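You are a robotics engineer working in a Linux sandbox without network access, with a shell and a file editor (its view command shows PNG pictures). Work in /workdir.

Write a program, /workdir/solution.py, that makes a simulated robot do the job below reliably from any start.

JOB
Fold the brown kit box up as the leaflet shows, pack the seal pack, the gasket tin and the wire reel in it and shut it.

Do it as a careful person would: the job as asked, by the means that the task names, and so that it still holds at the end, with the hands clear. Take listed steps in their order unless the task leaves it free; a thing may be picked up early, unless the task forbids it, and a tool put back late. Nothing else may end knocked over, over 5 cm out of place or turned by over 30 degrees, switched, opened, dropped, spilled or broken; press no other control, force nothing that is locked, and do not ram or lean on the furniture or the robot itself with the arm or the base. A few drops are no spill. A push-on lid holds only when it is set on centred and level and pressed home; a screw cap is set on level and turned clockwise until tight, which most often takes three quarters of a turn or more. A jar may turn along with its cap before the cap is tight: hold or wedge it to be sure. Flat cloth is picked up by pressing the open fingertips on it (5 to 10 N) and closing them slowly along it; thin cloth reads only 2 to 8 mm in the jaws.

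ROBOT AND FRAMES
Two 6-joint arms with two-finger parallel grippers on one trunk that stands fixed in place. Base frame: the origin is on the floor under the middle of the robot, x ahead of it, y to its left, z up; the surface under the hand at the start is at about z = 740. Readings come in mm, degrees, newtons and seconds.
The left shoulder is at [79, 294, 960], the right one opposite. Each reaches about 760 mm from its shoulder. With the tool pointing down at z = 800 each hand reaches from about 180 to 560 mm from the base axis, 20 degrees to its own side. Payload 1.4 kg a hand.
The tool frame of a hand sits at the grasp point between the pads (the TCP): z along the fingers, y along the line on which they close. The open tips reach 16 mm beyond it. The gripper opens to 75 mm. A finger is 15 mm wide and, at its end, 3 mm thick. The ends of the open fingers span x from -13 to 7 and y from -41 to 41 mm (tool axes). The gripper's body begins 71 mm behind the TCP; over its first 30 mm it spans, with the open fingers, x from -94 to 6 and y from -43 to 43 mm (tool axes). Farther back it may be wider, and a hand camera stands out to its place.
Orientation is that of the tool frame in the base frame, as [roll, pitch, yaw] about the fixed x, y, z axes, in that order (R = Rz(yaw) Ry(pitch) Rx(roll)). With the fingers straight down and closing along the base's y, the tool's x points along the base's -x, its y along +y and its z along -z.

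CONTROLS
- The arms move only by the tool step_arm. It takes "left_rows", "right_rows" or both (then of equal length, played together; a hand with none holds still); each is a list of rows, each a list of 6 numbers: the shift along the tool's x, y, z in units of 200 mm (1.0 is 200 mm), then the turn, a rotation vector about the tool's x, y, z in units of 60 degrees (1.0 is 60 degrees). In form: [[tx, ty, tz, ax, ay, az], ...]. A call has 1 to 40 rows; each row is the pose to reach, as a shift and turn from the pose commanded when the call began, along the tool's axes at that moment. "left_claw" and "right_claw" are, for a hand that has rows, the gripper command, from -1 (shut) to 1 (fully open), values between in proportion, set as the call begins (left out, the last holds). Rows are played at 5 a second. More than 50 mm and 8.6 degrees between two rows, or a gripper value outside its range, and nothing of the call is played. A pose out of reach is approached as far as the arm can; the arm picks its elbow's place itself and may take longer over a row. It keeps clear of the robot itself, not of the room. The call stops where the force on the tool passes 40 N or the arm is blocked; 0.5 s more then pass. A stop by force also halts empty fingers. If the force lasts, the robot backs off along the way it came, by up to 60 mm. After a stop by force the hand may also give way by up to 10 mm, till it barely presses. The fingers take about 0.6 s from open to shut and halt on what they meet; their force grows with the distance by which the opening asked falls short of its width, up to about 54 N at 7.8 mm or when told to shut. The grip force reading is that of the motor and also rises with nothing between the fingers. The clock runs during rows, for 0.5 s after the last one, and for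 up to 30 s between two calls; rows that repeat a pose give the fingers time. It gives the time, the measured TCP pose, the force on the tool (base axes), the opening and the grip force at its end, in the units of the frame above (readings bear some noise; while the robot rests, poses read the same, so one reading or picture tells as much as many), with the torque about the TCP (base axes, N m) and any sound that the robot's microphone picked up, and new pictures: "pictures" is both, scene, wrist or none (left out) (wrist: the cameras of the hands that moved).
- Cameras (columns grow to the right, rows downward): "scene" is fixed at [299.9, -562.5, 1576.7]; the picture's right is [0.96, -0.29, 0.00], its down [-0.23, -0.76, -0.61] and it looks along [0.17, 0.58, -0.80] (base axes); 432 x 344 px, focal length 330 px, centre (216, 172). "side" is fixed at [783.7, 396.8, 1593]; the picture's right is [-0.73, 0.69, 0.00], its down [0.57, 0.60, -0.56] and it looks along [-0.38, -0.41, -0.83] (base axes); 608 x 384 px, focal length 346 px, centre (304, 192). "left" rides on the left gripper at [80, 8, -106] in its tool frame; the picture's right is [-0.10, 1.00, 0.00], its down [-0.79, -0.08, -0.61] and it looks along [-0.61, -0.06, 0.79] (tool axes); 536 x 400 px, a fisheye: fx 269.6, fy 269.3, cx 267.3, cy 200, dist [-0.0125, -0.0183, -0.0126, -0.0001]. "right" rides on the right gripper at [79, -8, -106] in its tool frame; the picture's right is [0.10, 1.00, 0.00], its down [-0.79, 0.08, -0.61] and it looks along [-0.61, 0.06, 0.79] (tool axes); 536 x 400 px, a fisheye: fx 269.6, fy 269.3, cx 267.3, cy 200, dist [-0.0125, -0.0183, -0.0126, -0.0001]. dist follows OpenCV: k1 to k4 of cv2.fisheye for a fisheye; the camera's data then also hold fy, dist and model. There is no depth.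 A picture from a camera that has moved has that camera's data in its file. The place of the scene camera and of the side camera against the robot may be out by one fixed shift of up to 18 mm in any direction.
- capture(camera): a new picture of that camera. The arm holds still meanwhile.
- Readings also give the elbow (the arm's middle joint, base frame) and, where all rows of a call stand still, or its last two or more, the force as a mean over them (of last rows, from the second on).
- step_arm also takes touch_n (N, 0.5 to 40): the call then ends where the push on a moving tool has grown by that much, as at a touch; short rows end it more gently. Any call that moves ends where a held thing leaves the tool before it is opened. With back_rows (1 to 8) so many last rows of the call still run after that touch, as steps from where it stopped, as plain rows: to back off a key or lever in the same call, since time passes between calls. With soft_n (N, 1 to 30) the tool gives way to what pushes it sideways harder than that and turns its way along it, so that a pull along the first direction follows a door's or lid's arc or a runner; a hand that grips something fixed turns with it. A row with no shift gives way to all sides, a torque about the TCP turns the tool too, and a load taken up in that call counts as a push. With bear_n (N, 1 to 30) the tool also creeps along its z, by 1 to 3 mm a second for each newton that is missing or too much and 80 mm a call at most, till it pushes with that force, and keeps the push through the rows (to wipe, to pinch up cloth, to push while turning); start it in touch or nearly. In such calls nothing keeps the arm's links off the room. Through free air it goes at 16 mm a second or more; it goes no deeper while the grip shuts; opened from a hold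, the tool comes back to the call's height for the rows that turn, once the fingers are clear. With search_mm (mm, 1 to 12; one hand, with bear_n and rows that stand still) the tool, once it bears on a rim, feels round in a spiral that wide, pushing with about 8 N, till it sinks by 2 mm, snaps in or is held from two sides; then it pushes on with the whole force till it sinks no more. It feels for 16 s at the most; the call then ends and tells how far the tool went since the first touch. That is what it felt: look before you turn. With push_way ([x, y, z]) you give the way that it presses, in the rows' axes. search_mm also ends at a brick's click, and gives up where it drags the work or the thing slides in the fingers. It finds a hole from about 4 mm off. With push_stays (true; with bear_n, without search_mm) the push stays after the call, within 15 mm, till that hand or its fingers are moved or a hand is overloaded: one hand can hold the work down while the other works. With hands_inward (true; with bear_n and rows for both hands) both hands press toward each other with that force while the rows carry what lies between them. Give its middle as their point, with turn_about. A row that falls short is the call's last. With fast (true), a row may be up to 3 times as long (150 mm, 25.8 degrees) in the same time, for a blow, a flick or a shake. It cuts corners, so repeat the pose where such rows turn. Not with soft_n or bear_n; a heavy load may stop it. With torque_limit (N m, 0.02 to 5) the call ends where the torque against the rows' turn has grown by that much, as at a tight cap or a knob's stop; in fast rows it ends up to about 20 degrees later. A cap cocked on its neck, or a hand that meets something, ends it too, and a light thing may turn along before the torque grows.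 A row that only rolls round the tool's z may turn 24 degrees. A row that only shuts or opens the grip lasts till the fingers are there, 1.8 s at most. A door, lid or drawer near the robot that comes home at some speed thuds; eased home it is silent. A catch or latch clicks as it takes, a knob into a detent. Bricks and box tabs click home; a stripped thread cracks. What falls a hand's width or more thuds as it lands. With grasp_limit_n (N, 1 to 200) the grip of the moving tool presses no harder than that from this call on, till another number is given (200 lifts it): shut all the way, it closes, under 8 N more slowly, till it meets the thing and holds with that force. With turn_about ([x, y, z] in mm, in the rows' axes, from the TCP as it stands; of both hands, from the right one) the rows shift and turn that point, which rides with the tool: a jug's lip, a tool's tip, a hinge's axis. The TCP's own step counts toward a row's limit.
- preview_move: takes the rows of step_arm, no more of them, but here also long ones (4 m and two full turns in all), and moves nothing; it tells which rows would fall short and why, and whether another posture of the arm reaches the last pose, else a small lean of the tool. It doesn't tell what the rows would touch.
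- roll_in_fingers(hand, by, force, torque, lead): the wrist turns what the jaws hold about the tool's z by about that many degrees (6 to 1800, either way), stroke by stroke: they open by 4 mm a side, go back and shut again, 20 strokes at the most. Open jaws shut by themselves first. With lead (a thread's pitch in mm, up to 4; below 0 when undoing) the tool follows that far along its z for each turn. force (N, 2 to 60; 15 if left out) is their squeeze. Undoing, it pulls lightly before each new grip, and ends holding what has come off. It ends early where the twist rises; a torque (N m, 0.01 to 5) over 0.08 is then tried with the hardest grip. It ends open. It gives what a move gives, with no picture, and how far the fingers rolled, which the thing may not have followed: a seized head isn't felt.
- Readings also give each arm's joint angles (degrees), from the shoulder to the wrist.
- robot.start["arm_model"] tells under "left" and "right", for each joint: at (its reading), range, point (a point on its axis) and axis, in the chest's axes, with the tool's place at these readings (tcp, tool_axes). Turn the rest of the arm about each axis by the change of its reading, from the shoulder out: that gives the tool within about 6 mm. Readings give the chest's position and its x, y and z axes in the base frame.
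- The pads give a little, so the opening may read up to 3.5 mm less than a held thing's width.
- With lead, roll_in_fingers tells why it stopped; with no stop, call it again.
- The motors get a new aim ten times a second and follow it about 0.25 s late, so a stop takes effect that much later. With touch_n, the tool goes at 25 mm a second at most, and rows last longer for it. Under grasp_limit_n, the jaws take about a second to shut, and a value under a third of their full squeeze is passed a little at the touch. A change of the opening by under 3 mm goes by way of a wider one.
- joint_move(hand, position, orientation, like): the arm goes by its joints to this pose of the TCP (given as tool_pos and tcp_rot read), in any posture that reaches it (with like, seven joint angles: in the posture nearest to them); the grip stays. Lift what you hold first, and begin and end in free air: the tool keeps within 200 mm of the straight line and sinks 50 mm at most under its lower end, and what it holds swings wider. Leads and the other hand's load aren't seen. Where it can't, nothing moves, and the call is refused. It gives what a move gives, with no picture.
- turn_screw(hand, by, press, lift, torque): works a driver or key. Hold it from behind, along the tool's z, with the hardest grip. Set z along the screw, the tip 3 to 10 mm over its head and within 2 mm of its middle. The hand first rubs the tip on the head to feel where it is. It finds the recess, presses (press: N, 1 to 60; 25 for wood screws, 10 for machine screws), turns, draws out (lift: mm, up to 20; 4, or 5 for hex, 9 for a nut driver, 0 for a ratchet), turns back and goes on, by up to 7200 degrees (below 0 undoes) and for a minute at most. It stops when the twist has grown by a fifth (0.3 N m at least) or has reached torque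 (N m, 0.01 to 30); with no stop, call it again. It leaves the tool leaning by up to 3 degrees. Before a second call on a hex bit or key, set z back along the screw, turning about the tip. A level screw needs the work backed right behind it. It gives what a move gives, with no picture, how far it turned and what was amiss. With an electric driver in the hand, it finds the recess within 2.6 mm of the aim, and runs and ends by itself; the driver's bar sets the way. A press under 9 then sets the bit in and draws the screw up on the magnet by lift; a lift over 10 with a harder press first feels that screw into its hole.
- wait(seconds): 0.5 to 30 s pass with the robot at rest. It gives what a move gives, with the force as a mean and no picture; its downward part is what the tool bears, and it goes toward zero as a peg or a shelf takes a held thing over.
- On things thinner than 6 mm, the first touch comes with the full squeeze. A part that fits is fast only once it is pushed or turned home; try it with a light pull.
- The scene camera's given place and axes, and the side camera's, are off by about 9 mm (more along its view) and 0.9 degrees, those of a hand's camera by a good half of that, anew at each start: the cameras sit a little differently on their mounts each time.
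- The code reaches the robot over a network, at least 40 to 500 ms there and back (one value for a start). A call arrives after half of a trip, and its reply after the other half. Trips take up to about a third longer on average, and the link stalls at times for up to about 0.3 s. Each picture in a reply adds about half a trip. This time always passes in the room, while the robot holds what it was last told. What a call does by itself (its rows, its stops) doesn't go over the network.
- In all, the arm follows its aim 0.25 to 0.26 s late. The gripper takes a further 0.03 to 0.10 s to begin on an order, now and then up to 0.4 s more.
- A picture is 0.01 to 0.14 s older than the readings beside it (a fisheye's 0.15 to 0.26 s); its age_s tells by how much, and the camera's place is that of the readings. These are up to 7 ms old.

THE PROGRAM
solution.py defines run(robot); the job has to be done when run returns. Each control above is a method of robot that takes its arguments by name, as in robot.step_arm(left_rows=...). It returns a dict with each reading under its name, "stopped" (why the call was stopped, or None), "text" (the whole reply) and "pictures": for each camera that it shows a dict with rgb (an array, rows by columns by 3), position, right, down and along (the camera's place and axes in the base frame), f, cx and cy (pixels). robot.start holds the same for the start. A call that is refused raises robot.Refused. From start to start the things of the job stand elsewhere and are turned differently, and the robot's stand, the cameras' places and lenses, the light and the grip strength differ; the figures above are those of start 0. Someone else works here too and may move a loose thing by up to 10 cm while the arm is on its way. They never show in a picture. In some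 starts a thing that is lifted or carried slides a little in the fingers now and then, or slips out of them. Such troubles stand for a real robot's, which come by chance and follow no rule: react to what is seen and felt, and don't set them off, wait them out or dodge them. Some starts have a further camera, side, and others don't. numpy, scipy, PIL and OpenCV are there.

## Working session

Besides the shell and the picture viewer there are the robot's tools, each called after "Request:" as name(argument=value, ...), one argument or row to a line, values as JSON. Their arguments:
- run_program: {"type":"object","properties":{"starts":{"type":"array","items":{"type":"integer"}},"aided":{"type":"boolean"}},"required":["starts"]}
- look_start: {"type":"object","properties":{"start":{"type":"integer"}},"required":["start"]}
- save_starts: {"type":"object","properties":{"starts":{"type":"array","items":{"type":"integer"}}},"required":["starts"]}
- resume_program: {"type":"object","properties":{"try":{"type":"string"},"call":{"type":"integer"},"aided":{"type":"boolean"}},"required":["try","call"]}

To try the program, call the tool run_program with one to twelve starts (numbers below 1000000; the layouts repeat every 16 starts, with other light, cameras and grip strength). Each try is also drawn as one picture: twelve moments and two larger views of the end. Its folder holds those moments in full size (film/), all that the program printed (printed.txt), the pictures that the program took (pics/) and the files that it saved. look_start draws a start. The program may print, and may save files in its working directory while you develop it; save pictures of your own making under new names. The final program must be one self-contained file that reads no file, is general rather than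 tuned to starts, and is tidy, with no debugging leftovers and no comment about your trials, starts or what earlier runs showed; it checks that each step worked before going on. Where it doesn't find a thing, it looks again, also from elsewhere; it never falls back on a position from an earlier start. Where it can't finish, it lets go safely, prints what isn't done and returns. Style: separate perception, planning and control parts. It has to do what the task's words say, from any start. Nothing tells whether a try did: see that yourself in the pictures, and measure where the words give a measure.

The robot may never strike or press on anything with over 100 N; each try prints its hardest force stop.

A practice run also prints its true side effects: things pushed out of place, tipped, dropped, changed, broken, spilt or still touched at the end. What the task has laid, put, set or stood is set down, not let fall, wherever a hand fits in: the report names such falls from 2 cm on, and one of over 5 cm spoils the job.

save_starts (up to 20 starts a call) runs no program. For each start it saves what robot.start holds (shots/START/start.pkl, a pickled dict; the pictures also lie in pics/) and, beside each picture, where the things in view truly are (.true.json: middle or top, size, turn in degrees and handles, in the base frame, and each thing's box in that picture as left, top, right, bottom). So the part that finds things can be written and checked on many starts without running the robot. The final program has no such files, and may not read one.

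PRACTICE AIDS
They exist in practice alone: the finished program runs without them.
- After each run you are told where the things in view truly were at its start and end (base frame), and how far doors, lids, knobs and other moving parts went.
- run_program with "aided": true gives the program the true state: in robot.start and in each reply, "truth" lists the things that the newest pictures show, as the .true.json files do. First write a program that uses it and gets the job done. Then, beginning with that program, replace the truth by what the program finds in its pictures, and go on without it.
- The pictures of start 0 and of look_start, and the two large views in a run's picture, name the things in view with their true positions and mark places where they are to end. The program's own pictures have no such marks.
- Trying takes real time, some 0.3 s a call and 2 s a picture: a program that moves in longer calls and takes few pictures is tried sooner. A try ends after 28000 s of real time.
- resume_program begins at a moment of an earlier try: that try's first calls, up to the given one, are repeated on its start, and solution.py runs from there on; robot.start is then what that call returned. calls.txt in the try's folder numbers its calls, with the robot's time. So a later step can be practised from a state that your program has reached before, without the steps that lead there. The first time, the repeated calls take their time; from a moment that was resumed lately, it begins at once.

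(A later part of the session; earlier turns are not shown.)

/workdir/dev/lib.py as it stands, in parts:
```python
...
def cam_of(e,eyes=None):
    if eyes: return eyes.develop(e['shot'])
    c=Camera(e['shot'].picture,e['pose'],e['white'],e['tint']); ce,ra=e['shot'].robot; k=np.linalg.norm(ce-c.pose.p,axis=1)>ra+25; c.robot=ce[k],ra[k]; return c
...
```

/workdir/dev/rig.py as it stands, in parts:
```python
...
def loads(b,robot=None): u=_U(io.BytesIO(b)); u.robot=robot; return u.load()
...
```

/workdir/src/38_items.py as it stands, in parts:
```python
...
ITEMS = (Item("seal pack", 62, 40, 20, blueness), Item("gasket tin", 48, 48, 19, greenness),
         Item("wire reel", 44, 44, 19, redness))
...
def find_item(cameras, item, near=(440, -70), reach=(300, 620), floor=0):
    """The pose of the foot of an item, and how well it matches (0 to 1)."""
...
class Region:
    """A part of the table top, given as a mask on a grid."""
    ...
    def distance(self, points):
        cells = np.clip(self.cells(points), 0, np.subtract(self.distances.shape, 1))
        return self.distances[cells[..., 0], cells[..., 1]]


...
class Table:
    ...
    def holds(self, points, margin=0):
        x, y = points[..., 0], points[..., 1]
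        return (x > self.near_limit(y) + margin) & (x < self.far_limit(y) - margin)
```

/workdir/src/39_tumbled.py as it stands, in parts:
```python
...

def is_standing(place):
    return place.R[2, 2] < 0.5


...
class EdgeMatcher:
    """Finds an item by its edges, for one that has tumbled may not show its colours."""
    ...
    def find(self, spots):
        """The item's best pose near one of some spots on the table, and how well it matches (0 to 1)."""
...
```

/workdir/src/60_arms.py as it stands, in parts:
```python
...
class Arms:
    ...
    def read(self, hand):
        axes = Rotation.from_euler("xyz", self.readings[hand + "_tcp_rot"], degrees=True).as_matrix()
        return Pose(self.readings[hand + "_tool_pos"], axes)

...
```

```bash
cd /workdir; cat src/10_geometry* src/40_plan* ; cat /tmp/mkset.py /tmp/t5.py; ls -la /tmp/tset.pkl
```

```text
import math
from collections import namedtuple
from contextlib import contextmanager, suppress
from functools import cached_property, partial

import cv2
import numpy as np
from scipy.optimize import least_squares, lsq_linear
from scipy.spatial.transform import Rotation

HANDS = ("left", "right")
TABLE_Z = 740.0
X, Y, Z = np.eye(3)
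TIP = np.array([3.0, 0, 16])  # between the fingertips, in the tool frame


def other_hand(hand):
    return HANDS[1 - HANDS.index(hand)]


# ---------------------------------------------------------------- geometry

def vec(*values):
    return np.array(values, float)


def unit(v):
    v = np.asarray(v, float)
    return v / np.linalg.norm(v)


def sin(degrees):
    return math.sin(math.radians(degrees))


def cos(degrees):
    return math.cos(math.radians(degrees))


def turn(axis, degrees):
    """Rotation matrix about a unit axis."""
    x, y, z = axis
    k = np.array([[0, -z, y], [z, 0, -x], [-y, x, 0]])
    return np.eye(3) + sin(degrees) * k + (1 - cos(degrees)) * (k @ k)


def from_rotvec(degrees):
    angle = math.sqrt(degrees[0] ** 2 + degrees[1] ** 2 + degrees[2] ** 2)
    return turn(np.asarray(degrees) / angle, angle) if angle > 1e-9 else np.eye(3)


def to_rotvec(matrix):
    return Rotation.from_matrix(matrix).as_rotvec(degrees=True)


class Pose:
    """A rigid placement: position p (mm) and axes R."""

    force, point = np.zeros(3), TIP

    def __init__(self, p=(0, 0, 0), R=None):
        self.p = np.array(p, float)
        self.R = np.eye(3) if R is None else R

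    def __matmul__(self, other):
        return Pose(self.p + self.R @ other.p, self.R @ other.R)

    def __call__(self, points):
        return np.asarray(points, float) @ self.R.T + self.p

    def inverse(self):
        return Pose(-self.R.T @ self.p, self.R.T)

    def shifted(self, shift):
        return Pose(self.p + shift, self.R)

    def towards(self, other, share):
        return Pose(self.p + (other.p - self.p) * share,
                    self.R @ from_rotvec(to_rotvec(self.R.T @ other.R) * share))

    def gap(self, other):
        """Distance (mm) and angle (degrees) to another pose."""
        return np.linalg.norm(other.p - self.p), np.linalg.norm(to_rotvec(self.R.T @ other.R))


class Push(Pose):
    """A tool pose at which a point of the fingers is to exert a force (N)."""

    def __init__(self, pose, force, point=TIP):
        super().__init__(pose.p, pose.R)
        self.force = np.array(force, float)
        self.point = point


def small_pose(six):
    return Pose(six[:3], from_rotvec(six[3:6]))


def table_pose(x, y, yaw):
    return Pose((x, y, TABLE_Z), turn(Z, yaw))


def tool_axes(along, camera_side):
    """Tool axes with the fingers along one direction and the camera towards another."""
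    z = unit(along)
    x = unit(np.asarray(camera_side, float) - z * np.dot(camera_side, z))
    return np.column_stack([x, np.cross(z, x), z])


class Kinematics:
    """One arm as its motors see it, and a calibrated map to where the tool truly is."""

    # prior spread of: joint zeros, sag per N m, foot of the arm, camera mount
    SPREAD = np.array([2.5] * 6 + [0.05, 0.08, 0.08, 0.6, 0.6, 0.2] + [6] * 3 + [0.6] * 3 + [5] * 3 + [0.5] * 3)

    STIFFNESS = vec(80, 80, 80, 10, 10, 10)  # N m per radian
    SPARE, LEAST_ELBOW = vec(2, 2, 26, 2, 2, 2), 20  # degrees

    def __init__(self, start, hand):
        model = start["arm_model"][hand]
        used = [i for i, axis in enumerate(model["axis"]) if np.linalg.norm(axis) > 0.5]
        chest = Pose(start["chest position"], np.array(start["chest axes"]).T)
        self.used = used
        self.home = np.array(model["at"])[used]
        self.limits = np.array(model["range"])[used]
        self.points = chest(np.array(model["point"])[used])
        self.axes = [unit(chest.R @ model["axis"][i]) for i in used]
        axes = Rotation.from_matrix(chest.R @ np.array(model["tool_axes"]).T).as_matrix()
        self.tool = Pose(chest(model["tcp"]), axes)
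        self.errors = np.zeros(len(self.SPREAD))
        self.mount = Pose()
        self.tool_in_camera = Pose()

    def chain(self, joints):
        """Tool pose, and a point and the direction of each joint's axis."""
        R, t, points, axes = np.eye(3), np.zeros(3), [], []
        for point, axis, angle in zip(self.points, self.axes, joints - self.home):
            p, a = R @ point + t, R @ axis
            step = turn(a, angle)
            R, t = step @ R, step @ (t - p) + p
            points.append(p)
            axes.append(a)
        return Pose(t, R) @ self.tool, np.array(points), np.array(axes)

    def solve(self, pose, joints=None, spare=0):
        """Joint angles for a pose, and by how much they miss it. At a limit the tool leans about its fingertips."""
        joints = np.array(self.home if joints is None else joints, float)
        low, high = self.limits[:, 0] + spare, self.limits[:, 1] - spare
        weights, damping = np.ones(6), 5.5 * np.eye(6)
        for _ in range(40):
            tool, points, axes = self.chain(joints)
            tip = tool(TIP)
            miss = np.r_[pose(TIP) - tip, 3.5 * to_rotvec(pose.R @ tool.R.T)]
            jacobian = np.vstack([np.cross(axes, tip - points).T, 200 * axes.T])
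            step = np.degrees(np.linalg.solve(jacobian.T @ jacobian + damping ** 2, jacobian.T @ miss))
            if (((joints > high - 0.1) & (step > 0)) | ((joints < low + 0.1) & (step < 0))).any():
                weights[3:] = 0.1
            if weights[3] < 1:
                step = np.degrees(lsq_linear(np.vstack([jacobian * weights[:, None], damping]), np.r_[miss * weights, np.zeros(6)],
                                             np.radians([low - joints, high - joints]), "bvls").x)
            joints = np.clip(joints + step * min(1, 20 / (np.abs(step).max() + 1e-9)), low, high)
            if np.abs(step).max() < 0.02:
                break
        return joints, np.linalg.norm(miss)

    def posture(self, joints):
        """Joint angles together with the rough gravity torque on each joint."""
        tool, points, axes = self.chain(joints)
        masses = [(tool((-44, 0, -110)), 10, 6), (points[3], 12, 3), (points[2], 16, 2)]
        torques = np.zeros(6)
        for centre, weight, carried_by in masses:
            arms = centre - points[:carried_by]
            torques[:carried_by] += weight * (arms[:, 0] * axes[:carried_by, 1] - arms[:, 1] * axes[:carried_by, 0]) / 1000
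        return joints, torques

    def camera_pose(self, posture, errors=None):
        errors = self.errors if errors is None else errors
        joints, torques = posture
        tool = self.chain(joints + errors[:6] + errors[6:12] * torques)[0]
        centre = Pose((400, 0, 800))
        foot = centre @ small_pose(errors[12:18]) @ centre.inverse()
        return foot @ tool @ Pose(errors[18:21]) @ self.mount @ Pose(R=from_rotvec(errors[21:24]))

    def true_pose(self, joints):
        return self.camera_pose(self.posture(joints)) @ self.tool_in_camera

    def joints_for(self, true, joints=None):
        """Joint readings at which the tool truly has this pose, as far as the joints' ranges allow."""
        joints = self.solve(true, joints, self.SPARE)[0]
        for _ in range(3):
            spare = self.spare(joints, true)
            joints = self.solve(self.chain(joints)[0] @ self.true_pose(joints).inverse() @ true, joints, spare)[0]
        return joints

    def spare(self, joints, push):
        """How far the readings keep from the ends of their ranges, so that the elbow is bent and the wrist can push.

        The arm truly stands tilted about its tool, which may stretch the elbow and bend the wrist more than is read.
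        """
        tool, points, axes = self.chain(joints)
        tilt = to_rotvec(self.true_pose(joints).R @ tool.R.T) * (1, 1, 0)
        jacobian = np.vstack([np.cross(axes, tool.p - points).T, 200 * axes.T])
        more = np.linalg.solve(jacobian.T @ jacobian + 30 * np.eye(6), jacobian[3:].T @ (200 * tilt))
        squares = 2 * joints[2] * more[2]
        elbow = math.sqrt(max(joints[2] ** 2 + squares, self.LEAST_ELBOW ** 2))
        spare = self.SPARE.copy()
        spare[2] = max(spare[2], math.sqrt(self.LEAST_ELBOW ** 2 + max(0, -squares)) - self.limits[2, 0])
        spare[3] += max(0, self.strain(joints, push)[3], more[3] + (joints[2] + more[2] - elbow) / 2 - 1)
        return spare

    def strain(self, joints, push):
        """How far the soft joints give way (degrees) during a push."""
        tool, points, axes = self.chain(joints)
        return np.degrees(np.cross(axes, (tool(push.point) - points) / 1000) @ push.force / self.STIFFNESS)

    def force_for(self, joints, shift):
        """The force that it takes to move the tips by this much against the soft joints."""
        tool, points, axes = self.chain(joints)
        levers = np.cross(axes, tool(TIP) - points)
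        return np.linalg.solve(levers.T @ (levers / self.STIFFNESS[:, None]), shift) * 1000

    def pushing(self, joints, push):
        """The command under which the tool stays at these joints during a push."""
        return self.chain(np.clip(joints + self.strain(joints, push), *(self.limits + (0.5, -0.5)).T))[0]



# ---------------------------------------------------------------- planning: free paths

def hand_spheres(opening):
    """Spheres (x, y, z, radius) in the tool frame that cover a hand."""
    spheres = [(x, y, -86, 19) for x in (-79, -44, -9) for y in (-28, 0, 28)]
    spheres += [(-44, 0, z, 31) for z in (-118, -145, -175)]
    spheres += [(x, 0, -122, 9) for x in (0, 20, 40, 60)] + [(83, 0, -117, 20)]
    for sign in (-1, 1):
        spheres += [(x, sign * (opening / 2 + 12), -64, 13) for x in (-84, -64, -44, -24, -4)]
        for height, radius in ((3, 3), (10, 4), (20, 5), (32, 6), (46, 8), (60, 9)):
            for x in np.linspace(6 - radius, min(6 - radius, radius - 0.87 * height), 1 + height // 15):
                spheres.append((x, sign * (opening / 2 + 0.8 * radius), 16 - height, radius))
    return np.array(spheres, float)


def distance_to_block(points, low, high):
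    outside = np.maximum(np.maximum(low - points, points - high), 0)
    return np.sqrt((outside * outside).sum(-1))


class Router:
    """Finds joint paths on which the arms keep clear of each other, their stand, the table and what is on it."""

    STAND = (vec(-100, -415, 830), vec(202, 415, 896))
    MARGIN = 14

    def __init__(self, kinematics):
        self.kinematics = kinematics
        self.blocks = []

    def avoid(self, box, table, places):
        """Keeps the arms off the box, the leaflet and the items at these places."""
        self.blocks = [(box.panels[name].inverse(), panel.outline.min(0) - CARD / 2 * Z, panel.outline.max(0) + CARD / 2 * Z)
                       for name, panel in PANELS.items()]
        for item, place in places.items():
            half = vec(item.length, item.width, 0) / 2
            self.blocks.append((place.inverse(), -half, half + item.height * Z))
        if table is not None:
            leaflet = table_pose(table.foot[0], 0, -math.degrees(math.atan(table.foot[1]))) @ Pose(R=turn(Y, 29))
            self.blocks.append((leaflet.inverse(), vec(0, -450, 0), vec(200, 300, 310)))

    def rest(self, hand):
        """Joints that hold a hand up on its own side."""
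        y = 250 if hand == "left" else -250
        return self.kinematics[hand].solve(Pose((370, y, 930), tool_axes((0.25, 0, -1), -X)))[0]

    def body(self, hand, joints, spheres):
        kinematics = self.kinematics[hand]
        read, points, axes = kinematics.chain(joints)
        true = kinematics.true_pose(joints)
        points = points + true.p - read.p
        wrist = true((-44, 0, -166))
        motor = axes[4] * np.sign(axes[4] @ (points[4] - wrist))
        arm = [wrist + motor * 45, wrist + motor * 68] + [points[3] + (points[2] - points[3]) * k / 7 for k in range(8)]
        return np.vstack([true(spheres[:, :3]), arm]), np.r_[spheres[:, 3], 35, 35, 44, [37] * 7]

    def room(self, body, floor=TABLE_Z + CARD):
        """Clearance of an arm from the floor under it, the stand and the things to avoid."""
        centres, radii = body
        gaps = [centres[:, 2] - floor, distance_to_block(centres, *self.STAND)]
        gaps += [distance_to_block(frame(centres), low, high) for frame, low, high in self.blocks]
        return (np.min(gaps, 0) - radii).min()

    @staticmethod
    def apart(a, b):
        return (np.linalg.norm(a[0][:, None] - b[0], axis=-1) - a[1][:, None] - b[1]).min()

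    def raised(self, hand, joints, height):
        """Joints with the tool this much higher, leaning outwards where the wrist needs it."""
        kinematics = self.kinematics[hand]
        tool, _, axes = kinematics.chain(joints)
        for lean in (0, 10, 20, 30):
            higher, miss = kinematics.solve(Pose(tool.p + height * Z, turn(axes[3], -lean) @ tool.R), joints)
            if miss < 1:
                break
        return higher

    def route(self, hand, start, goal, height, by_rest=False):
        """Joint angles in steps of at most 5 degrees."""
        stops = [start, goal]
        if height:
            tops = [self.kinematics[hand].chain(q)[0].p[2] for q in stops]
            stops[1:1] = [self.raised(hand, q, max(0, min(tops) + height - top)) for q, top in zip(stops, tops)]
        if by_rest:
            stops.insert(len(stops) // 2, self.rest(hand))
        path = [start]
        for a, b in zip(stops, stops[1:]):
            steps = max(math.ceil((np.abs(b - a) * (1.3, 1.3, 1.3, 1, 1, 0.7)).max() / 5), 1)
            path += [a + (b - a) * k / steps for k in range(1, steps + 1)]
        return path

    def plan(self, now, goals, spheres):
        """Equally long joint paths for both arms; an arm without a goal stays."""
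        routes = {}
        for hand in HANDS:
            options = [(0, False), (50, False), (110, False), (180, False), (80, True), (180, True)]
            paths = (self.route(hand, now[hand], goals[hand], *o) for o in options) if hand in goals else [[now[hand]]]
            scored = []
            for path in paths:
                bodies = [self.body(hand, joints, spheres[hand]) for joints in path]
                rooms = [self.room(body) for body in bodies]
                scored.append((min(rooms) - min(self.MARGIN, rooms[0], rooms[-1]), path, bodies))
            best = max(score for score, _, _ in scored)
            routes[hand] = [(path, bodies) for score, path, bodies in scored if score >= min(best, -1)]
        choices = []
        for left, left_bodies in routes["left"]:
            for right, right_bodies in routes["right"]:
                steps, gap = self.interleave(left_bodies, right_bodies)
                plan = {"left": [left[i] for i, _ in steps], "right": [right[j] for _, j in steps]}
                choices.append((min(gap, -1), -len(steps), plan))
                if gap >= -1:
                    break
            if choices[-1][0] >= -1:
                break
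        return max(choices, key=lambda choice: choice[:2])[2]

    def interleave(self, left, right):
        """Steps through two paths, one arm waiting for the other where needed, and the clearance that is missing."""
        gaps = np.array([[self.apart(a, b) for b in right] for a in left])
        gaps -= min(2 * self.MARGIN, gaps[0, 0], gaps[-1, -1])
        cost = np.full((len(left) + 1, len(right) + 1), np.inf)
        cost[0, 0] = 0
        for i in range(len(left)):
            for j in range(len(right)):
                cost[i + 1, j + 1] = 1 + min(gaps[i, j], 0) ** 2 + min(cost[i, j], cost[i, j + 1], cost[i + 1, j])
        steps = [(len(left) - 1, len(right) - 1)]
        while steps[0] != (0, 0):
            i, j = steps[0]
            steps.insert(0, min([(i - 1, j - 1), (i - 1, j), (i, j - 1)], key=lambda s: cost[s[0] + 1, s[1] + 1]))
        return steps, min(gaps[step] for step in steps)
exec(open('/workdir/dev/lib.py').read())
POS=[];NEG=[]
for run in ('063_start13','063_start14','063_start4'):
    out,S=rd(run,'out'); L=rd(run); T=S.box.pose@Box(L[out[0][3][0]]['box']).pose.inverse()
    for name,tag,p,ks,t in out:
        if t.get('tilt',0)<20 or name=='wire reel' and tag=='down': continue
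        for a,b in ((0,1),(0,2)): POS.append(([L[ks[a]],L[ks[b]]],name,T(vec(*t['centre'])),tag,S.table,[T(vec(*L[ks[0]]['truth'][i.name]['centre'])) for i in ITEMS if i.name!=name]))
for s in (63,64,65,66,67,68,69,70,72,73,74):
    run=f'074_start{s}'; out,table=rd(run,'out'); n=0
    for name,p,t,logs,box,places in out[::3]:
        T=box.pose@Box(logs[0]['box']).pose.inverse()
        NEG.append((logs[-1:]+logs[:1],None,box.pose((0,-100*(n%2),0)),None,table,[T(vec(*logs[-1]['truth'][i.name]['centre'])) for i in ITEMS]))
        n+=1
open('/tmp/tset.pkl','wb').write(dumps((POS,NEG))); print(len(POS),len(NEG))
exec(open('/workdir/dev/lib.py').read()); exec(open('/tmp/tum.py').read())
cv2.setNumThreads(1)
POS,NEG=loads(open('/tmp/tset.pkl','rb').read()); base=dict(PAR)
for ch in eval(sys.argv[1]):
    PAR.update(base); PAR.update(ch); P=[];W=[];N=[]; t0=time.time()
    for e,name,true,tag,table,others in POS:
        item=[i for i in ITEMS if i.name==name][0]; c=cam_of(e); sp=spots_for(c,true,table,others); sp=sp[np.linalg.norm(sp-true,axis=1)<50]
        F=find_tumbled(c,item,sp,True,12); k=int(tag=='side'); ok=np.linalg.norm((F[k][0](item.height/2*Z)-true)[:2])<9
        P.append(F[k][1]*ok); W.append(P[-1]-max(f[1] for j,f in enumerate(F) if j!=k))
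    for n,(e,_,near,_,table,others) in enumerate(NEG[::int(sys.argv[2])]+[(e,0,t,0,tb,o+[t]) for e,_,t,_,tb,o in POS[::4]]):
        c=cam_of(e); N.append(find_tumbled(c,ITEMS[n%3],spots_for(c,near,table,others),K=12)[1])
    f=lambda a:' '.join('%.2f'%x for x in a)
    print(ch,'pos',f(np.sort(P)[[0,1,2,5,15]]),'| margin',f(np.sort(W)[[0,1,5,15]]),'| neg',f(np.sort(N)[[-1,-2,-3,-6,len(N)//2]]),'%.0fs'%(time.time()-t0),flush=True)
-rw-r--r-- 1 agent agent 85587841 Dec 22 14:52 /tmp/tset.pkl
```

```bash
cd /workdir; sed -n 258,292p src/70_folder.py; cat src/30_camera.py; grep -n "class Pin" -A32 src/52_folds.py; cat dev/e_flip.py
```

```text
            self.pinch(hand, grip)
            stops = ((wall, lid, max(25, box["flap"])), (10, 16, 55), (8, 14, 80), (8, 14, 115), (8, 14, 85), (10, 18, 60))
            arms.follow({hand: [flap_grip(box, *stop, -44) for stop in stops]}, step=20)
            self.release(hand, flap_grip(box, 10, 18, 60, -44))

    def shut(self, attempt):
        """The right hand stands the back wall up and lowers the lid; the left backs the box, then guides the flap in."""
        box, arms = self.box, self.arms
        backstop = Pin("left", 0, 87, (0.08, -0.55, -1), force=14, floor=0)
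        arms.travel({"left": backstop.over(box.pose, 25).shifted(box.pose.R @ (12 * Y)),
                     "right": under_lid(box, -350, 55, lean=0.3)}, dict.fromkeys(HANDS, 0))
        arms.follow({"left": [backstop.over(box.pose, 8), backstop.over(box.pose, 0), backstop.pressing(box.pose)]}, step=6)
        self.stand_back_wall()
        self.lower_lid()
        origin = self.on_lid()[1] - 4
        arms.follow({"left": [backstop.over(box.pose, 0), backstop.over(box.pose, 10).shifted(box.pose.R @ (20 * Y)),
                              flap_guide(box, 125)]}, step=25, hold=1)
        self.tuck_flap(origin)

    def stand_back_wall(self):
        """A finger lifts the lid close to its crease, so that the back wall follows. Then the other one takes the wall over."""
        box, arms, hand = self.box, self.arms, "right"
        arms.follow({hand: [under_lid(box, -295, 36, lean=0.25), under_lid(box, -235, 36), under_lid(box, -186, 82)]}, step=18)
        arms.follow({hand: [under_lid(box, -147, 32, (1, 0)), under_lid(box, -134, 52, (1.5, 1.2))]}, step=8)
        for opening, v, z, force in ((26, -120, 53, (1.7, 1)), (50, -101, 53, (2, 0.5)), (50, -72, 54, (4.5, -1)),
                                     (61, -70, 61, (4.5, -1.5)), (LID_OPENING, -68, 68, (4.5, -1.5))):
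            arms.follow({hand: [under_lid(box, v, z, force)]}, {hand: opening}, step=8)
        _, v, z = box.pose.inverse()(arms.tool(hand)(jaw(-LID_OPENING / 2)))
        if v < -92 or z > 44:
            arms.wait(4)
            raise Mishap("the finger does not hold the back wall upright")

    def on_lid(self):
        """Where the upper fingertip of the right hand is in the box frame."""
        return self.box.pose.inverse()(self.arms.tool("right")(jaw(LID_OPENING / 2)))

# ---------------------------------------------------------------- perception

class Camera:
    """A picture with its lens and its place. Colours are balanced, so that the table is grey."""

    def __init__(self, picture, pose=None, white=(1, 1, 1), card_tint=0.3):
        self.rgb = (picture["rgb"] / np.asarray(white)).astype(np.float32)
        self.card_tint = card_tint
        self.robot = np.zeros((0, 3)), np.zeros(0)
        axes = np.column_stack([picture["right"], picture["down"], picture["along"]])
        self.pose = pose or Pose(picture["position"], Rotation.from_matrix(axes).as_matrix())
        self.focal = vec(picture["f"], picture.get("fy", picture["f"]))
        self.centre = vec(picture["cx"], picture["cy"])
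        self.fisheye = picture["dist"] if picture.get("model") == "fisheye" else None

    @cached_property
    def tints(self):
        """Per pixel: the logarithms of red over blue and of red over green."""
        logs = np.log(cv2.GaussianBlur(self.rgb, (0, 0), 0.7) + 6)
        return logs[..., :1] - logs[..., :0:-1]

    @cached_property
    def card(self):
        """Per pixel: from 1 on brown card to -1 on anything else."""
        warm, red = self.tints[..., 0], self.tints[..., 1]
        shade = np.log(np.maximum(0.8 * np.percentile(self.brightness, 92) / (self.brightness + 6), 1))
        brown = np.minimum((warm - 0.2 * shade) / self.card_tint, 1)
        brown *= np.clip(2.5 - np.abs(red - 0.42 * warm) / (0.04 + 0.1 * np.abs(warm)), 0, 1)
        return np.clip((brown - 0.5) / 0.4, -1, 1).astype(np.float32)

    @cached_property
    def brightness(self):
        return cv2.GaussianBlur(self.rgb, (0, 0), 0.7).max(-1)

    @cached_property
    def darkness(self):
        """Per pixel: the logarithm of how much darker it is than card that lies flat."""
        lit = self.brightness[self.card > 0.5]
        return np.log((np.percentile(lit, 75) if len(lit) else 150) / (self.brightness + 3)).astype(np.float32)

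    @cached_property
    def clear(self):
        """Per pixel: 1, or 0 where it is too dark to tell what is there."""
        return ((self.brightness > 0.28 * np.percentile(self.brightness, 92)) | (self.card > 0.5)).astype(np.float32)

    @cached_property
    def edges(self):
        """Per pixel: the direction of a sharp edge, with its angle doubled, as a vector of length 0 to 1."""
        logs = np.log(self.rgb + 20).mean(-1)
        down, right = np.gradient(cv2.GaussianBlur(logs, (0, 0), 1.2) - 0.6 * cv2.GaussianBlur(logs, (0, 0), 4))
        strength = down ** 2 + right ** 2
        scale = 0.9 * strength + 0.1 * cv2.dilate(strength, np.ones((7, 7), np.uint8)) + 0.008 ** 2
        return np.dstack([down ** 2 - right ** 2, -2 * down * right]) / scale[..., None]

    def _stretch(self, angle):
        k, a2 = self.fisheye, angle * angle
        return 1 + a2 * (k[0] + a2 * (k[1] + a2 * (k[2] + a2 * k[3])))

    def project(self, points, pose=None):
        pose = pose or self.pose
        local = (points - pose.p) @ pose.R
        if self.fisheye is None:
            return local[..., :2] / np.maximum(local[..., 2:], 1e-3) * self.focal + self.centre
        radius = np.hypot(local[..., 0], local[..., 1]) + 1e-9
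        angle = np.minimum(np.arctan2(radius, local[..., 2]), 1.35)
        return local[..., :2] * (angle * self._stretch(angle) / radius)[..., None] * self.focal + self.centre

    def local_rays(self, pixels):
        m = (np.asarray(pixels, float) - self.centre) / self.focal
        radius = np.linalg.norm(m, axis=-1) + 1e-9
        angle = np.arctan(radius)
        if self.fisheye is not None:
            for _ in range(12):
                angle = np.minimum(radius / self._stretch(angle), 1.4)
        return np.concatenate([m * (np.sin(angle) / radius)[..., None], np.cos(angle)[..., None]], -1)

    def on_level(self, pixels, z):
        rays = self.local_rays(pixels) @ self.pose.R.T
        return self.pose.p + rays * ((z - self.pose.p[2]) / rays[..., 2])[..., None]

    def sees(self, pixels, margin=6):
        rows, columns = self.rgb.shape[:2]
        inside = ((pixels > margin) & (pixels < (columns - margin, rows - margin))).all(-1)
        if self.fisheye is not None:
            inside &= np.linalg.norm(pixels - self.centre, axis=-1) < 260 - margin
        return inside

    def shows(self, points):
        """Which points lie in the picture with no part of the robot before them."""
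        rays = points - self.pose.p
        lengths = np.linalg.norm(rays, axis=-1, keepdims=True)
        centres = self.robot[0] - self.pose.p
        along = np.clip((rays / lengths) @ centres.T, 0, lengths)
        nearest = (centres ** 2).sum(1) - 2 * along * ((rays / lengths) @ centres.T) + along ** 2
        return self.sees(self.project(points)) & (nearest > self.robot[1] ** 2).all(-1)

    def from_above(self, image, points, unseen=0):
        """An image's values where it shows these points."""
        pixels = self.project(points)
        values = sample(image, pixels)
        values[~self.sees(pixels)] = unseen
        return values


def ramp(values, low, high):
    return np.clip((values - low) / (high - low), 0, 1).astype(np.float32)


def level_grid(xs, ys, height):
    return np.stack(np.broadcast_arrays(xs[:, None], ys, TABLE_Z + height), -1)


def white_of(cameras):
    """The colour cast of one camera, from the table in its pictures; overexposed spots count last."""
    grid = level_grid(np.arange(360, 580, 5), np.arange(-500, 400, 5), 0).reshape(-1, 3)
    colours = []
    for camera in cameras:
        seen = camera.from_above(camera.rgb, grid)
        seen = seen[seen.min(1) > 0.65 * np.percentile(seen.min(1), 90)]
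        logs = np.log(seen / seen.mean(1, keepdims=True))
        typical = np.median(logs[seen.min(1) >= np.percentile(seen.min(1), 75)], 0)
        colours.append(seen[np.abs(logs - typical).max(1) < 0.05])
    colours = np.vstack(colours)
    unclipped = colours[colours.max(1) < 250]
    colours = unclipped if len(unclipped) > 100 else colours
    return np.median(colours / colours.mean(1, keepdims=True), 0)


def sample(image, pixels):
    """Interpolated values of an image at an array of pixel positions."""
    flat = pixels.reshape(-1, 2).astype(np.float32)
    grid = np.vstack([flat, np.zeros((1024 - len(flat) % 1024, 2), np.float32)]).reshape(-1, 1024, 2)
    values = cv2.remap(image, grid[..., 0], grid[..., 1], cv2.INTER_LINEAR)
    return values.reshape((-1,) + image.shape[2:])[:len(flat)].reshape(pixels.shape[:-1] + image.shape[2:])


FINGERTIPS = np.array([[5.5, -39, 16], [5.5, 39, 16]])


def find_fingertip(brightness, near):
    """Pixel of the point of a dark finger that reaches up the picture, or None."""
    x0, y0 = int(near[0]) - 32, int(near[1]) - 30
    window = cv2.resize(brightness[y0:y0 + 72, x0:x0 + 64], None, fx=4, fy=4, interpolation=cv2.INTER_CUBIC)
    dark = np.percentile(window[-40:], 10)
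    labels = cv2.connectedComponents((window < dark + 35).astype(np.uint8))[1]
    if not labels[-1].any():
        return None
    ys, xs = np.nonzero(labels == np.bincount(labels[-1][labels[-1] > 0]).argmax())
    top = ys.min()
    column = xs[ys == top][0]
    if top < 12 or top > 240 or column < 10:
        return None
    behind = np.median(window[max(0, top - 24):top - 6, column - 10:column + 10])
    labels = cv2.connectedComponents((window[top - 10:top + 30] < (dark + behind) / 2).astype(np.uint8))[1]
    label = labels[-1, int(xs[ys == top + 29].mean())]
    ys, xs = np.nonzero(labels == label)
    if label == 0 or behind < dark + 50 or np.ptp(xs) > 70:
        return None
    return vec(x0 + (xs[ys < ys.min() + 8].mean() + 0.5) / 4 - 0.5, y0 + (top - 10 + ys.min()) / 4 - 0.5)


def locate_tool(cameras, mount):
    """The tool's pose in the frame of its camera, from the open fingertips in its pictures."""
    camera, tips = cameras[0], []
    for near in camera.project(FINGERTIPS, mount):
        found = [find_fingertip(c.rgb.max(-1), near) for c in cameras]
        found = [pixel for pixel in found if pixel is not None]
        if not found:
            return None
        tips.append(np.median(found, 0))

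    def misfit(d):
        return np.r_[(camera.project(FINGERTIPS, mount @ small_pose(d)) - tips).ravel() / 0.3, d[:3] / 6, d[3:] / 0.5]

    return (mount @ small_pose(least_squares(misfit, np.zeros(6)).x)).inverse()

3:class Pin:
4-    """Shut fingers that press a flat panel onto the table."""
5-
6-    def __init__(self, hand, u, v, along, camera_side=-X, force=18, floor=CARD):
7-        self.hand, self.other = hand, other_hand(hand)
8-        self.place, self.along, self.camera_side, self.force = vec(u, v, floor), along, camera_side, force
9-
10-    def over(self, frame, height):
11-        return hand_pose(frame, self.place + height * Z, self.along, self.camera_side)
12-
13-    def pressing(self, frame, along_u=0, along_v=0):
14-        return Push(self.over(frame, 0), frame.R @ (along_u, along_v, -self.force))
15-
16-
17-def drag_pins(box):
18-    """Two pins, far apart on the front wall and the back wall while these lie flat, and else on the base."""
19-    front = (120, (0.1, -0.4, -1), Y) if box["front wall"] < 4 else (24, (0.08, -0.27, -1), -X)
20-    back = (-105, (0.1, 0.4, -1), -Y) if box["back wall"] < 4 and box["lid"] < 25 else (-42, (0.1, 0.37, -1), -X)
21-    return Pin("left", 0, *front, force=6), Pin("right", 0, *back, force=6)
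22-
23-
24-def jaw(offset):
25-    """The tip of one finger, this far from the middle of the jaws."""
26-    return vec(3, offset, 16)
27-
28-
29-def astride(box, v, z, tilt, offset=0, force=None, lean=0.1, u=0):
30-    """Jaws that close along v, tilted to point towards the front, with one tip at v, z."""
31-    return hand_pose(box.pose, (u, v, z), (lean, sin(tilt), -cos(tilt)), -X, jaw(offset), force and (0, *force))
32-
33-
34-def on_panel(box, name, angles, place, along, camera_side, point=TIP):
35-    """A hand that rides with a panel; it is described on the flat blank."""
def run(robot):
    steps=Job.steps
    def experiment(job):
        A=job.arms; S=job.scene; r=A.robot; out=[]
        def flip(hand,p,h0,h1,w):
            m=1 if hand=='left' else -1
            def at(lean,z): return hand_pose(Pose(p),(0,0,z),turn(X,m*lean)@-Z,turn(X,m*lean)@(m*Y),(0,0,6))
            a=-42
            A.travel({hand:at(a,h0/2+60),other_hand(hand):None},{hand:75})
            A.follow({hand:[at(a,h0/2+2)]},step=12,hold=2); A.follow({hand:[at(a,h0/2+2)]},{hand:0},hold=5,grasp_limit_n=40)
            say('grip',A.opening(hand))
            A.follow({hand:[at(a,45),at(0,45),at(a+80,45),at(a+80,h1/2+2)]},step=10,hold=2)
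            A.follow({hand:[at(a+80,h1/2+2)]},{hand:75},hold=3,grasp_limit_n=200); A.follow({hand:[at(a+80,110)]},step=15)
        def look(item,p,tag):
            hand=hand_for(Pose(p)); n=len(LOG)
            for d in ((0,0,0),(50,-40*np.sign(p[1]),0)): S.eyes.tour([{hand:item_view(Pose(p+d)),other_hand(hand):None}])
            S.eyes.tour([{hand:survey_views()[0][hand]}])
            out.append((item.name,tag,p,list(range(n,len(LOG))),r.truth[item.name])); say(out[-1])
            open('out.pkl','wb').write(dumps((out,S)))
        for item in ITEMS:
          try:
            p=S.places[item].p; hand=hand_for(S.places[item]); long=int(S.box['y']*10)%2
            if not is_round(item):
                job.packer.move(item,[table_pose(p[0],p[1],y) for y in ((0,180) if long else (90,-90))],20); p=S.places[item].p
            look(item,p,'up')
            h=item.width if is_round(item) or long else item.length
            flip(hand,p,item.height,h,0); look(item,p,'side')
            flip(hand,p,h,item.height,0); look(item,p,'down')
          except Mishap: A.let_go()
    Job.steps=lambda s: steps(s)[:3]+[('exp',lambda: experiment(s))]
    dev_run(robot)
```

```bash
cd /workdir; sed -n '/^def measure_box/,$p' src/33_fit.py; sed -n '/^class Box/,$p' src/20_box.py; cat /tmp/tum.py | tail -30
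```

```text
def measure_box(cameras, before, expected, fixed):
    """The fit of a box of which some values may have changed, presumably to those expected, and some are fixed."""
    spreads = {name: 3 for name in Box.NAMES if name not in fixed}
    spreads.update({"x": 12, "y": 12, "yaw": 4, **dict.fromkeys(expected, 12)})
    guess = before.changed(expected)
    fits = [Fit(cameras, guess, spreads)]
    if fits[0].quality < 0.6:
        fits += [Fit(cameras, find_moved_box(cameras, box), spreads) for box in (guess, before)]
    best = max(fits, key=lambda fit: fit.quality)
    likeness = Likeness(cameras, best.eyes, best.box)
    creases = [name for name in Box.NAMES[3:] if name in expected]
    for box in (best.box, best.box.changed({name: before[name] for name in creases})):
        other = likeness.best_angles(box, creases)
        if all(max(abs(other[name] - fit.box[name]) for name in Box.NAMES) > 8 for fit in fits):
            fits.append(Fit(cameras, other, spreads, reaches=(10, 7, 5, 3, 3)))
    return max(fits, key=lambda fit: likeness(fit.box) + 1.5 * (fit.matched - fit.missed) + 10 * (fit is best))
class Box:
    """Where the box stands (x, y, yaw) and how far each crease is folded."""

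    NAMES = ["x", "y", "yaw"] + [name for name in PANELS if name != "base"]

    def __init__(self, values):
        self.values = {name: float(values.get(name, 0)) for name in self.NAMES}
        self.pose = table_pose(self["x"], self["y"], self["yaw"])
        self.panels = {"base": self.pose}
        for name in self.NAMES[3:]:
            self.panels[name] = self.panels[PANELS[name].parent] @ PANELS[name].fold(self[name])

    def __getitem__(self, name):
        return self.values[name]

    def changed(self, values):
        return Box({**self.values, **values})

    def rates(self, name, points):
        """How fast points of a panel move with each of the box's values."""
        rates = np.zeros((len(self.NAMES), len(points), 3))
        rates[:3] = np.broadcast_arrays(X, Y, np.radians(np.cross(Z, points - self.pose.p)))
        while name != "base":
            panel, pose = PANELS[name], self.panels[name]
            rates[self.NAMES.index(name)] = np.radians(np.cross(pose.R @ panel.axis, points - pose(panel.crease)))
            name = panel.parent
        return rates

    def first_hit(self, eye, points):
        """Where the ray from the eye through each point meets card first, as a share of the way to the point.

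        Also gives the upward part of the normal of that face; the more it has, the brighter it is lit.
        """
        first, upward = np.full(len(points), np.inf), np.zeros(len(points))
        for name, panel in PANELS.items():
            pose = self.panels[name]
            start, rays = pose.inverse()(eye), (points - eye) @ pose.R
            share = (CARD / 2 - start[2]) / (rays[:, 2] + 1e-9)
            hit = (share > 0) & (share < first) & panel.covers(start + share[:, None] * rays)
            first[hit], upward[hit] = share[hit], pose.R[2, 2] * np.sign(start[2])
        return first, upward
    agreement = (sample(camera.edges, pixels) @ (1, 1j) * along.conj() / along).real
    ways=along/along.conj(); main=(weights*agreement*ways).sum(1,keepdims=True)
    weights=weights*(1-PAR['bal']*np.cos(np.angle(ways)-np.angle(main)))
    return (weights * agreement).sum(1) / (weights.sum(1)+2)

def find_tumbled(cameras, item, spots, all=False,K=4):
    edges, found = item_edges(item), []
    foreign=[cv2.blur(np.maximum(c.card, 1 - c.clear)*(1-cv2.dilate(item.hue(*np.moveaxis(c.tints,-1,0))*c.clear,np.ones((19,19),np.uint8))),(15,15)) for c in cameras]
    for lie in (np.eye(3), turn(X, 90), turn(Y, 90))[:2 if is_round(item) else 3]:
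        rise = (edges[0] @ lie[2]).max() * Z
        middles, yaws = spots + rise, range(0, 180, 15)
        for span,keep in ((2.5,K),(1,1),(0,1)):
            scores=np.zeros((len(yaws),len(middles))); views=0
            for c,f in zip(cameras,foreign):
                shown=c.shows(middles); views=views+shown
                if shown.any(): scores[:,shown]+=[match_edges(c, edges @ (turn(Z, yaw) @ lie).T, middles[shown]) for yaw in yaws]-PAR['pen']*c.from_above(f,middles[shown])
            scores/=np.maximum(views,1.4)
            yaw=yaws[scores.max(1).argmax()]
            best=middles[np.argsort(-scores.max(0))[:keep]]
            steps = np.linspace(-span, span, 5)
            middles=(best[:,None]+level_grid(steps,steps,-TABLE_Z).reshape(-1,3)).reshape(-1,3); yaws=range(0,180,5) if keep>1 else range(yaw-4,yaw+5,2)
        found.append((Pose(best[0], turn(Z, yaw) @ lie) @ Pose(-item.height / 2 * Z), scores.max()))
    return found if all else max(found, key=lambda pair: pair[1])
def spots_for(c,near,table,others):
    sp=Region.GRID[::2,::2].reshape(-1,3); sp=sp[(np.abs(sp-near)[:,:2]<130).all(1)]
    ok=(table.clutter.distance(sp)>8)&(sp[:,0]>table.near_limit(sp[:,1]))&(sp[:,0]<table.far_limit(sp[:,1]))
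    for o in others: ok&=np.linalg.norm((sp-o)[:,:2],axis=1)>32
    return sp[ok]
_co=cam_of
def cam_of(es): return [_co(e) for e in es]
```

```bash
cd /workdir; ls runs/063_start13 | head -20; grep -il "tipped" runs/063_start*/*.txt runs/074_start*/*.txt 2>/dev/null | head; grep -h LANDED runs/074_start*/dev.txt | awk '{ if ($(NF-2)+0>8) print }'
```

```text
at_28.pkl
at_39.pkl
calls.txt
dev.txt
film.png
ins.pkl
log.pkl
out.pkl
printed.txt
solution.py
state_0.pkl
state_1.pkl
state_2.pkl
state_3.pkl
state_4.pkl
LANDED wire reel [ 12.2 -17.6  12. ] tilt 180 fresh True
LANDED wire reel [ 12.7 -37.7  12. ] tilt 180 fresh True
LANDED wire reel [ -74.9 -548.9    9. ] tilt 180 fresh True
LANDED wire reel [ 13.3 -37.6  12. ] tilt 180 fresh True
LANDED wire reel [  34.4 -244.6   12. ] tilt 180 fresh True
LANDED wire reel [  8.6 -31.9  12. ] tilt 180 fresh True
```

```bash
cd /workdir; cat > /tmp/t6.py <<'E'
exec(open('/workdir/dev/lib.py').read())
cv2.setNumThreads(1)
POS,NEG=loads(open('/tmp/tset.pkl','rb').read())
def spots_for(near,table,others):
    sp=Region.GRID[::2,::2].reshape(-1,3); sp=sp[(np.abs(sp-near)[:,:2]<130).all(1)]
    ok=(table.clutter.distance(sp)>8)&table.holds(sp)
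    for o in others: ok&=np.linalg.norm((sp-o)[:,:2],axis=1)>32
    return sp[ok]
if sys.argv[1]=='p':
  for es,name,true,tag,table,others in POS:
    t0=time.time(); item=[i for i in ITEMS if i.name==name][0]; c=[cam_of(e) for e in es]
    p,s=EdgeMatcher(c,item).find(spots_for(true,table,others)); cp,cs=find_item(c[:1],item,true[:2],(130,130))
    print(name,tag,'score %.2f'%s,'err',(p(item.height/2*Z)-true),'standing',is_standing(p),'colour %.2f'%cs,(cp.p-true)[:2],'%.1fs'%(time.time()-t0),flush=True)
else:
  N=[]
  for n,(es,_,near,_,table,others) in enumerate(NEG):
    c=[cam_of(e) for e in es]; N.append(EdgeMatcher(c,ITEMS[n%3]).find(spots_for(near,table,others))[1])
  print(' '.join('%.2f'%x for x in sorted(N)))
E
(python3 /tmp/t6.py n > /tmp/n.txt 2>&1 &) ; python3 /tmp/t6.py p; sleep 5; cat /tmp/n.txt
```

```text
seal pack side score 0.55 err [-1.7  2.2  0. ] standing True colour 0.10 [136.3 -44.4] 4.3s
seal pack side score 0.53 err [-1.2  3.   0. ] standing True colour 0.10 [136.3 -44.4] 4.1s
seal pack down score 0.78 err [-1.5  1.6  0. ] standing False colour 0.09 [136.3 -46.4] 4.1s
seal pack down score 0.69 err [-1.5  2.1  0. ] standing False colour 0.09 [136.3 -46.4] 4.2s
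gasket tin side score 0.57 err [-1.6  2.  -0.4] standing True colour 0.22 [ 1.5 -3.8] 3.5s
gasket tin side score 0.61 err [-1.1  3.5 -0.4] standing True colour 0.22 [ 1.5 -3.8] 4.1s
gasket tin down score 0.66 err [-2.   2.9  0.5] standing False colour 0.02 [-7.5 11.3] 4.2s
gasket tin down score 0.62 err [-1.8  2.9  0.5] standing False colour 0.02 [-7.5 11.3] 4.7s
wire reel side score 0.53 err [ 4.9  3.6 -0.3] standing True colour 0.34 [6.4 7. ] 3.7s
wire reel side score 0.48 err [ 4.9  2.7 -0.3] standing True colour 0.34 [6.4 7. ] 4.1s
seal pack side score 0.46 err [0.5 3.8 0. ] standing True colour 0.15 [136.   78.6] 4.3s
seal pack side score 0.60 err [1. 5. 0.] standing True colour 0.15 [136.   78.6] 4.7s
seal pack down score 0.68 err [0.4 3.4 0. ] standing False colour 0.15 [136.   75.6] 4.2s
seal pack down score 0.70 err [1.3 4.6 0. ] standing False colour 0.15 [136.   75.6] 4.8s
wire reel side score 0.57 err [ 3.7 -1.7 -0.3] standing True colour 0.37 [2.9 2.2] 2.4s
wire reel side score 0.64 err [ 2.8 -2.2 -0.3] standing True colour 0.37 [2.9 2.2] 2.4s
seal pack side score 0.62 err [0.8 0.8 0. ] standing True colour 0.00 [124.5  -1.1] 3.4s
seal pack side score 0.64 err [0.8 1.3 0. ] standing True colour 0.00 [124.5  -1.1] 4.4s
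seal pack down score 0.70 err [ 0.9  1.2 -7. ] standing False colour 0.00 [110.4  -9.1] 4.2s
seal pack down score 0.74 err [ 0.9  1.2 -7. ] standing False colour 0.00 [110.4  -9.1] 4.6s
0.16 0.19 0.19 0.20 0.20 0.20 0.20 0.20 0.20 0.21 0.22 0.22 0.23 0.23 0.23 0.23 0.24 0.24 0.24 0.24 0.24 0.24 0.24 0.24 0.25 0.25 0.26 0.26 0.27 0.27 0.28 0.28 0.31
```

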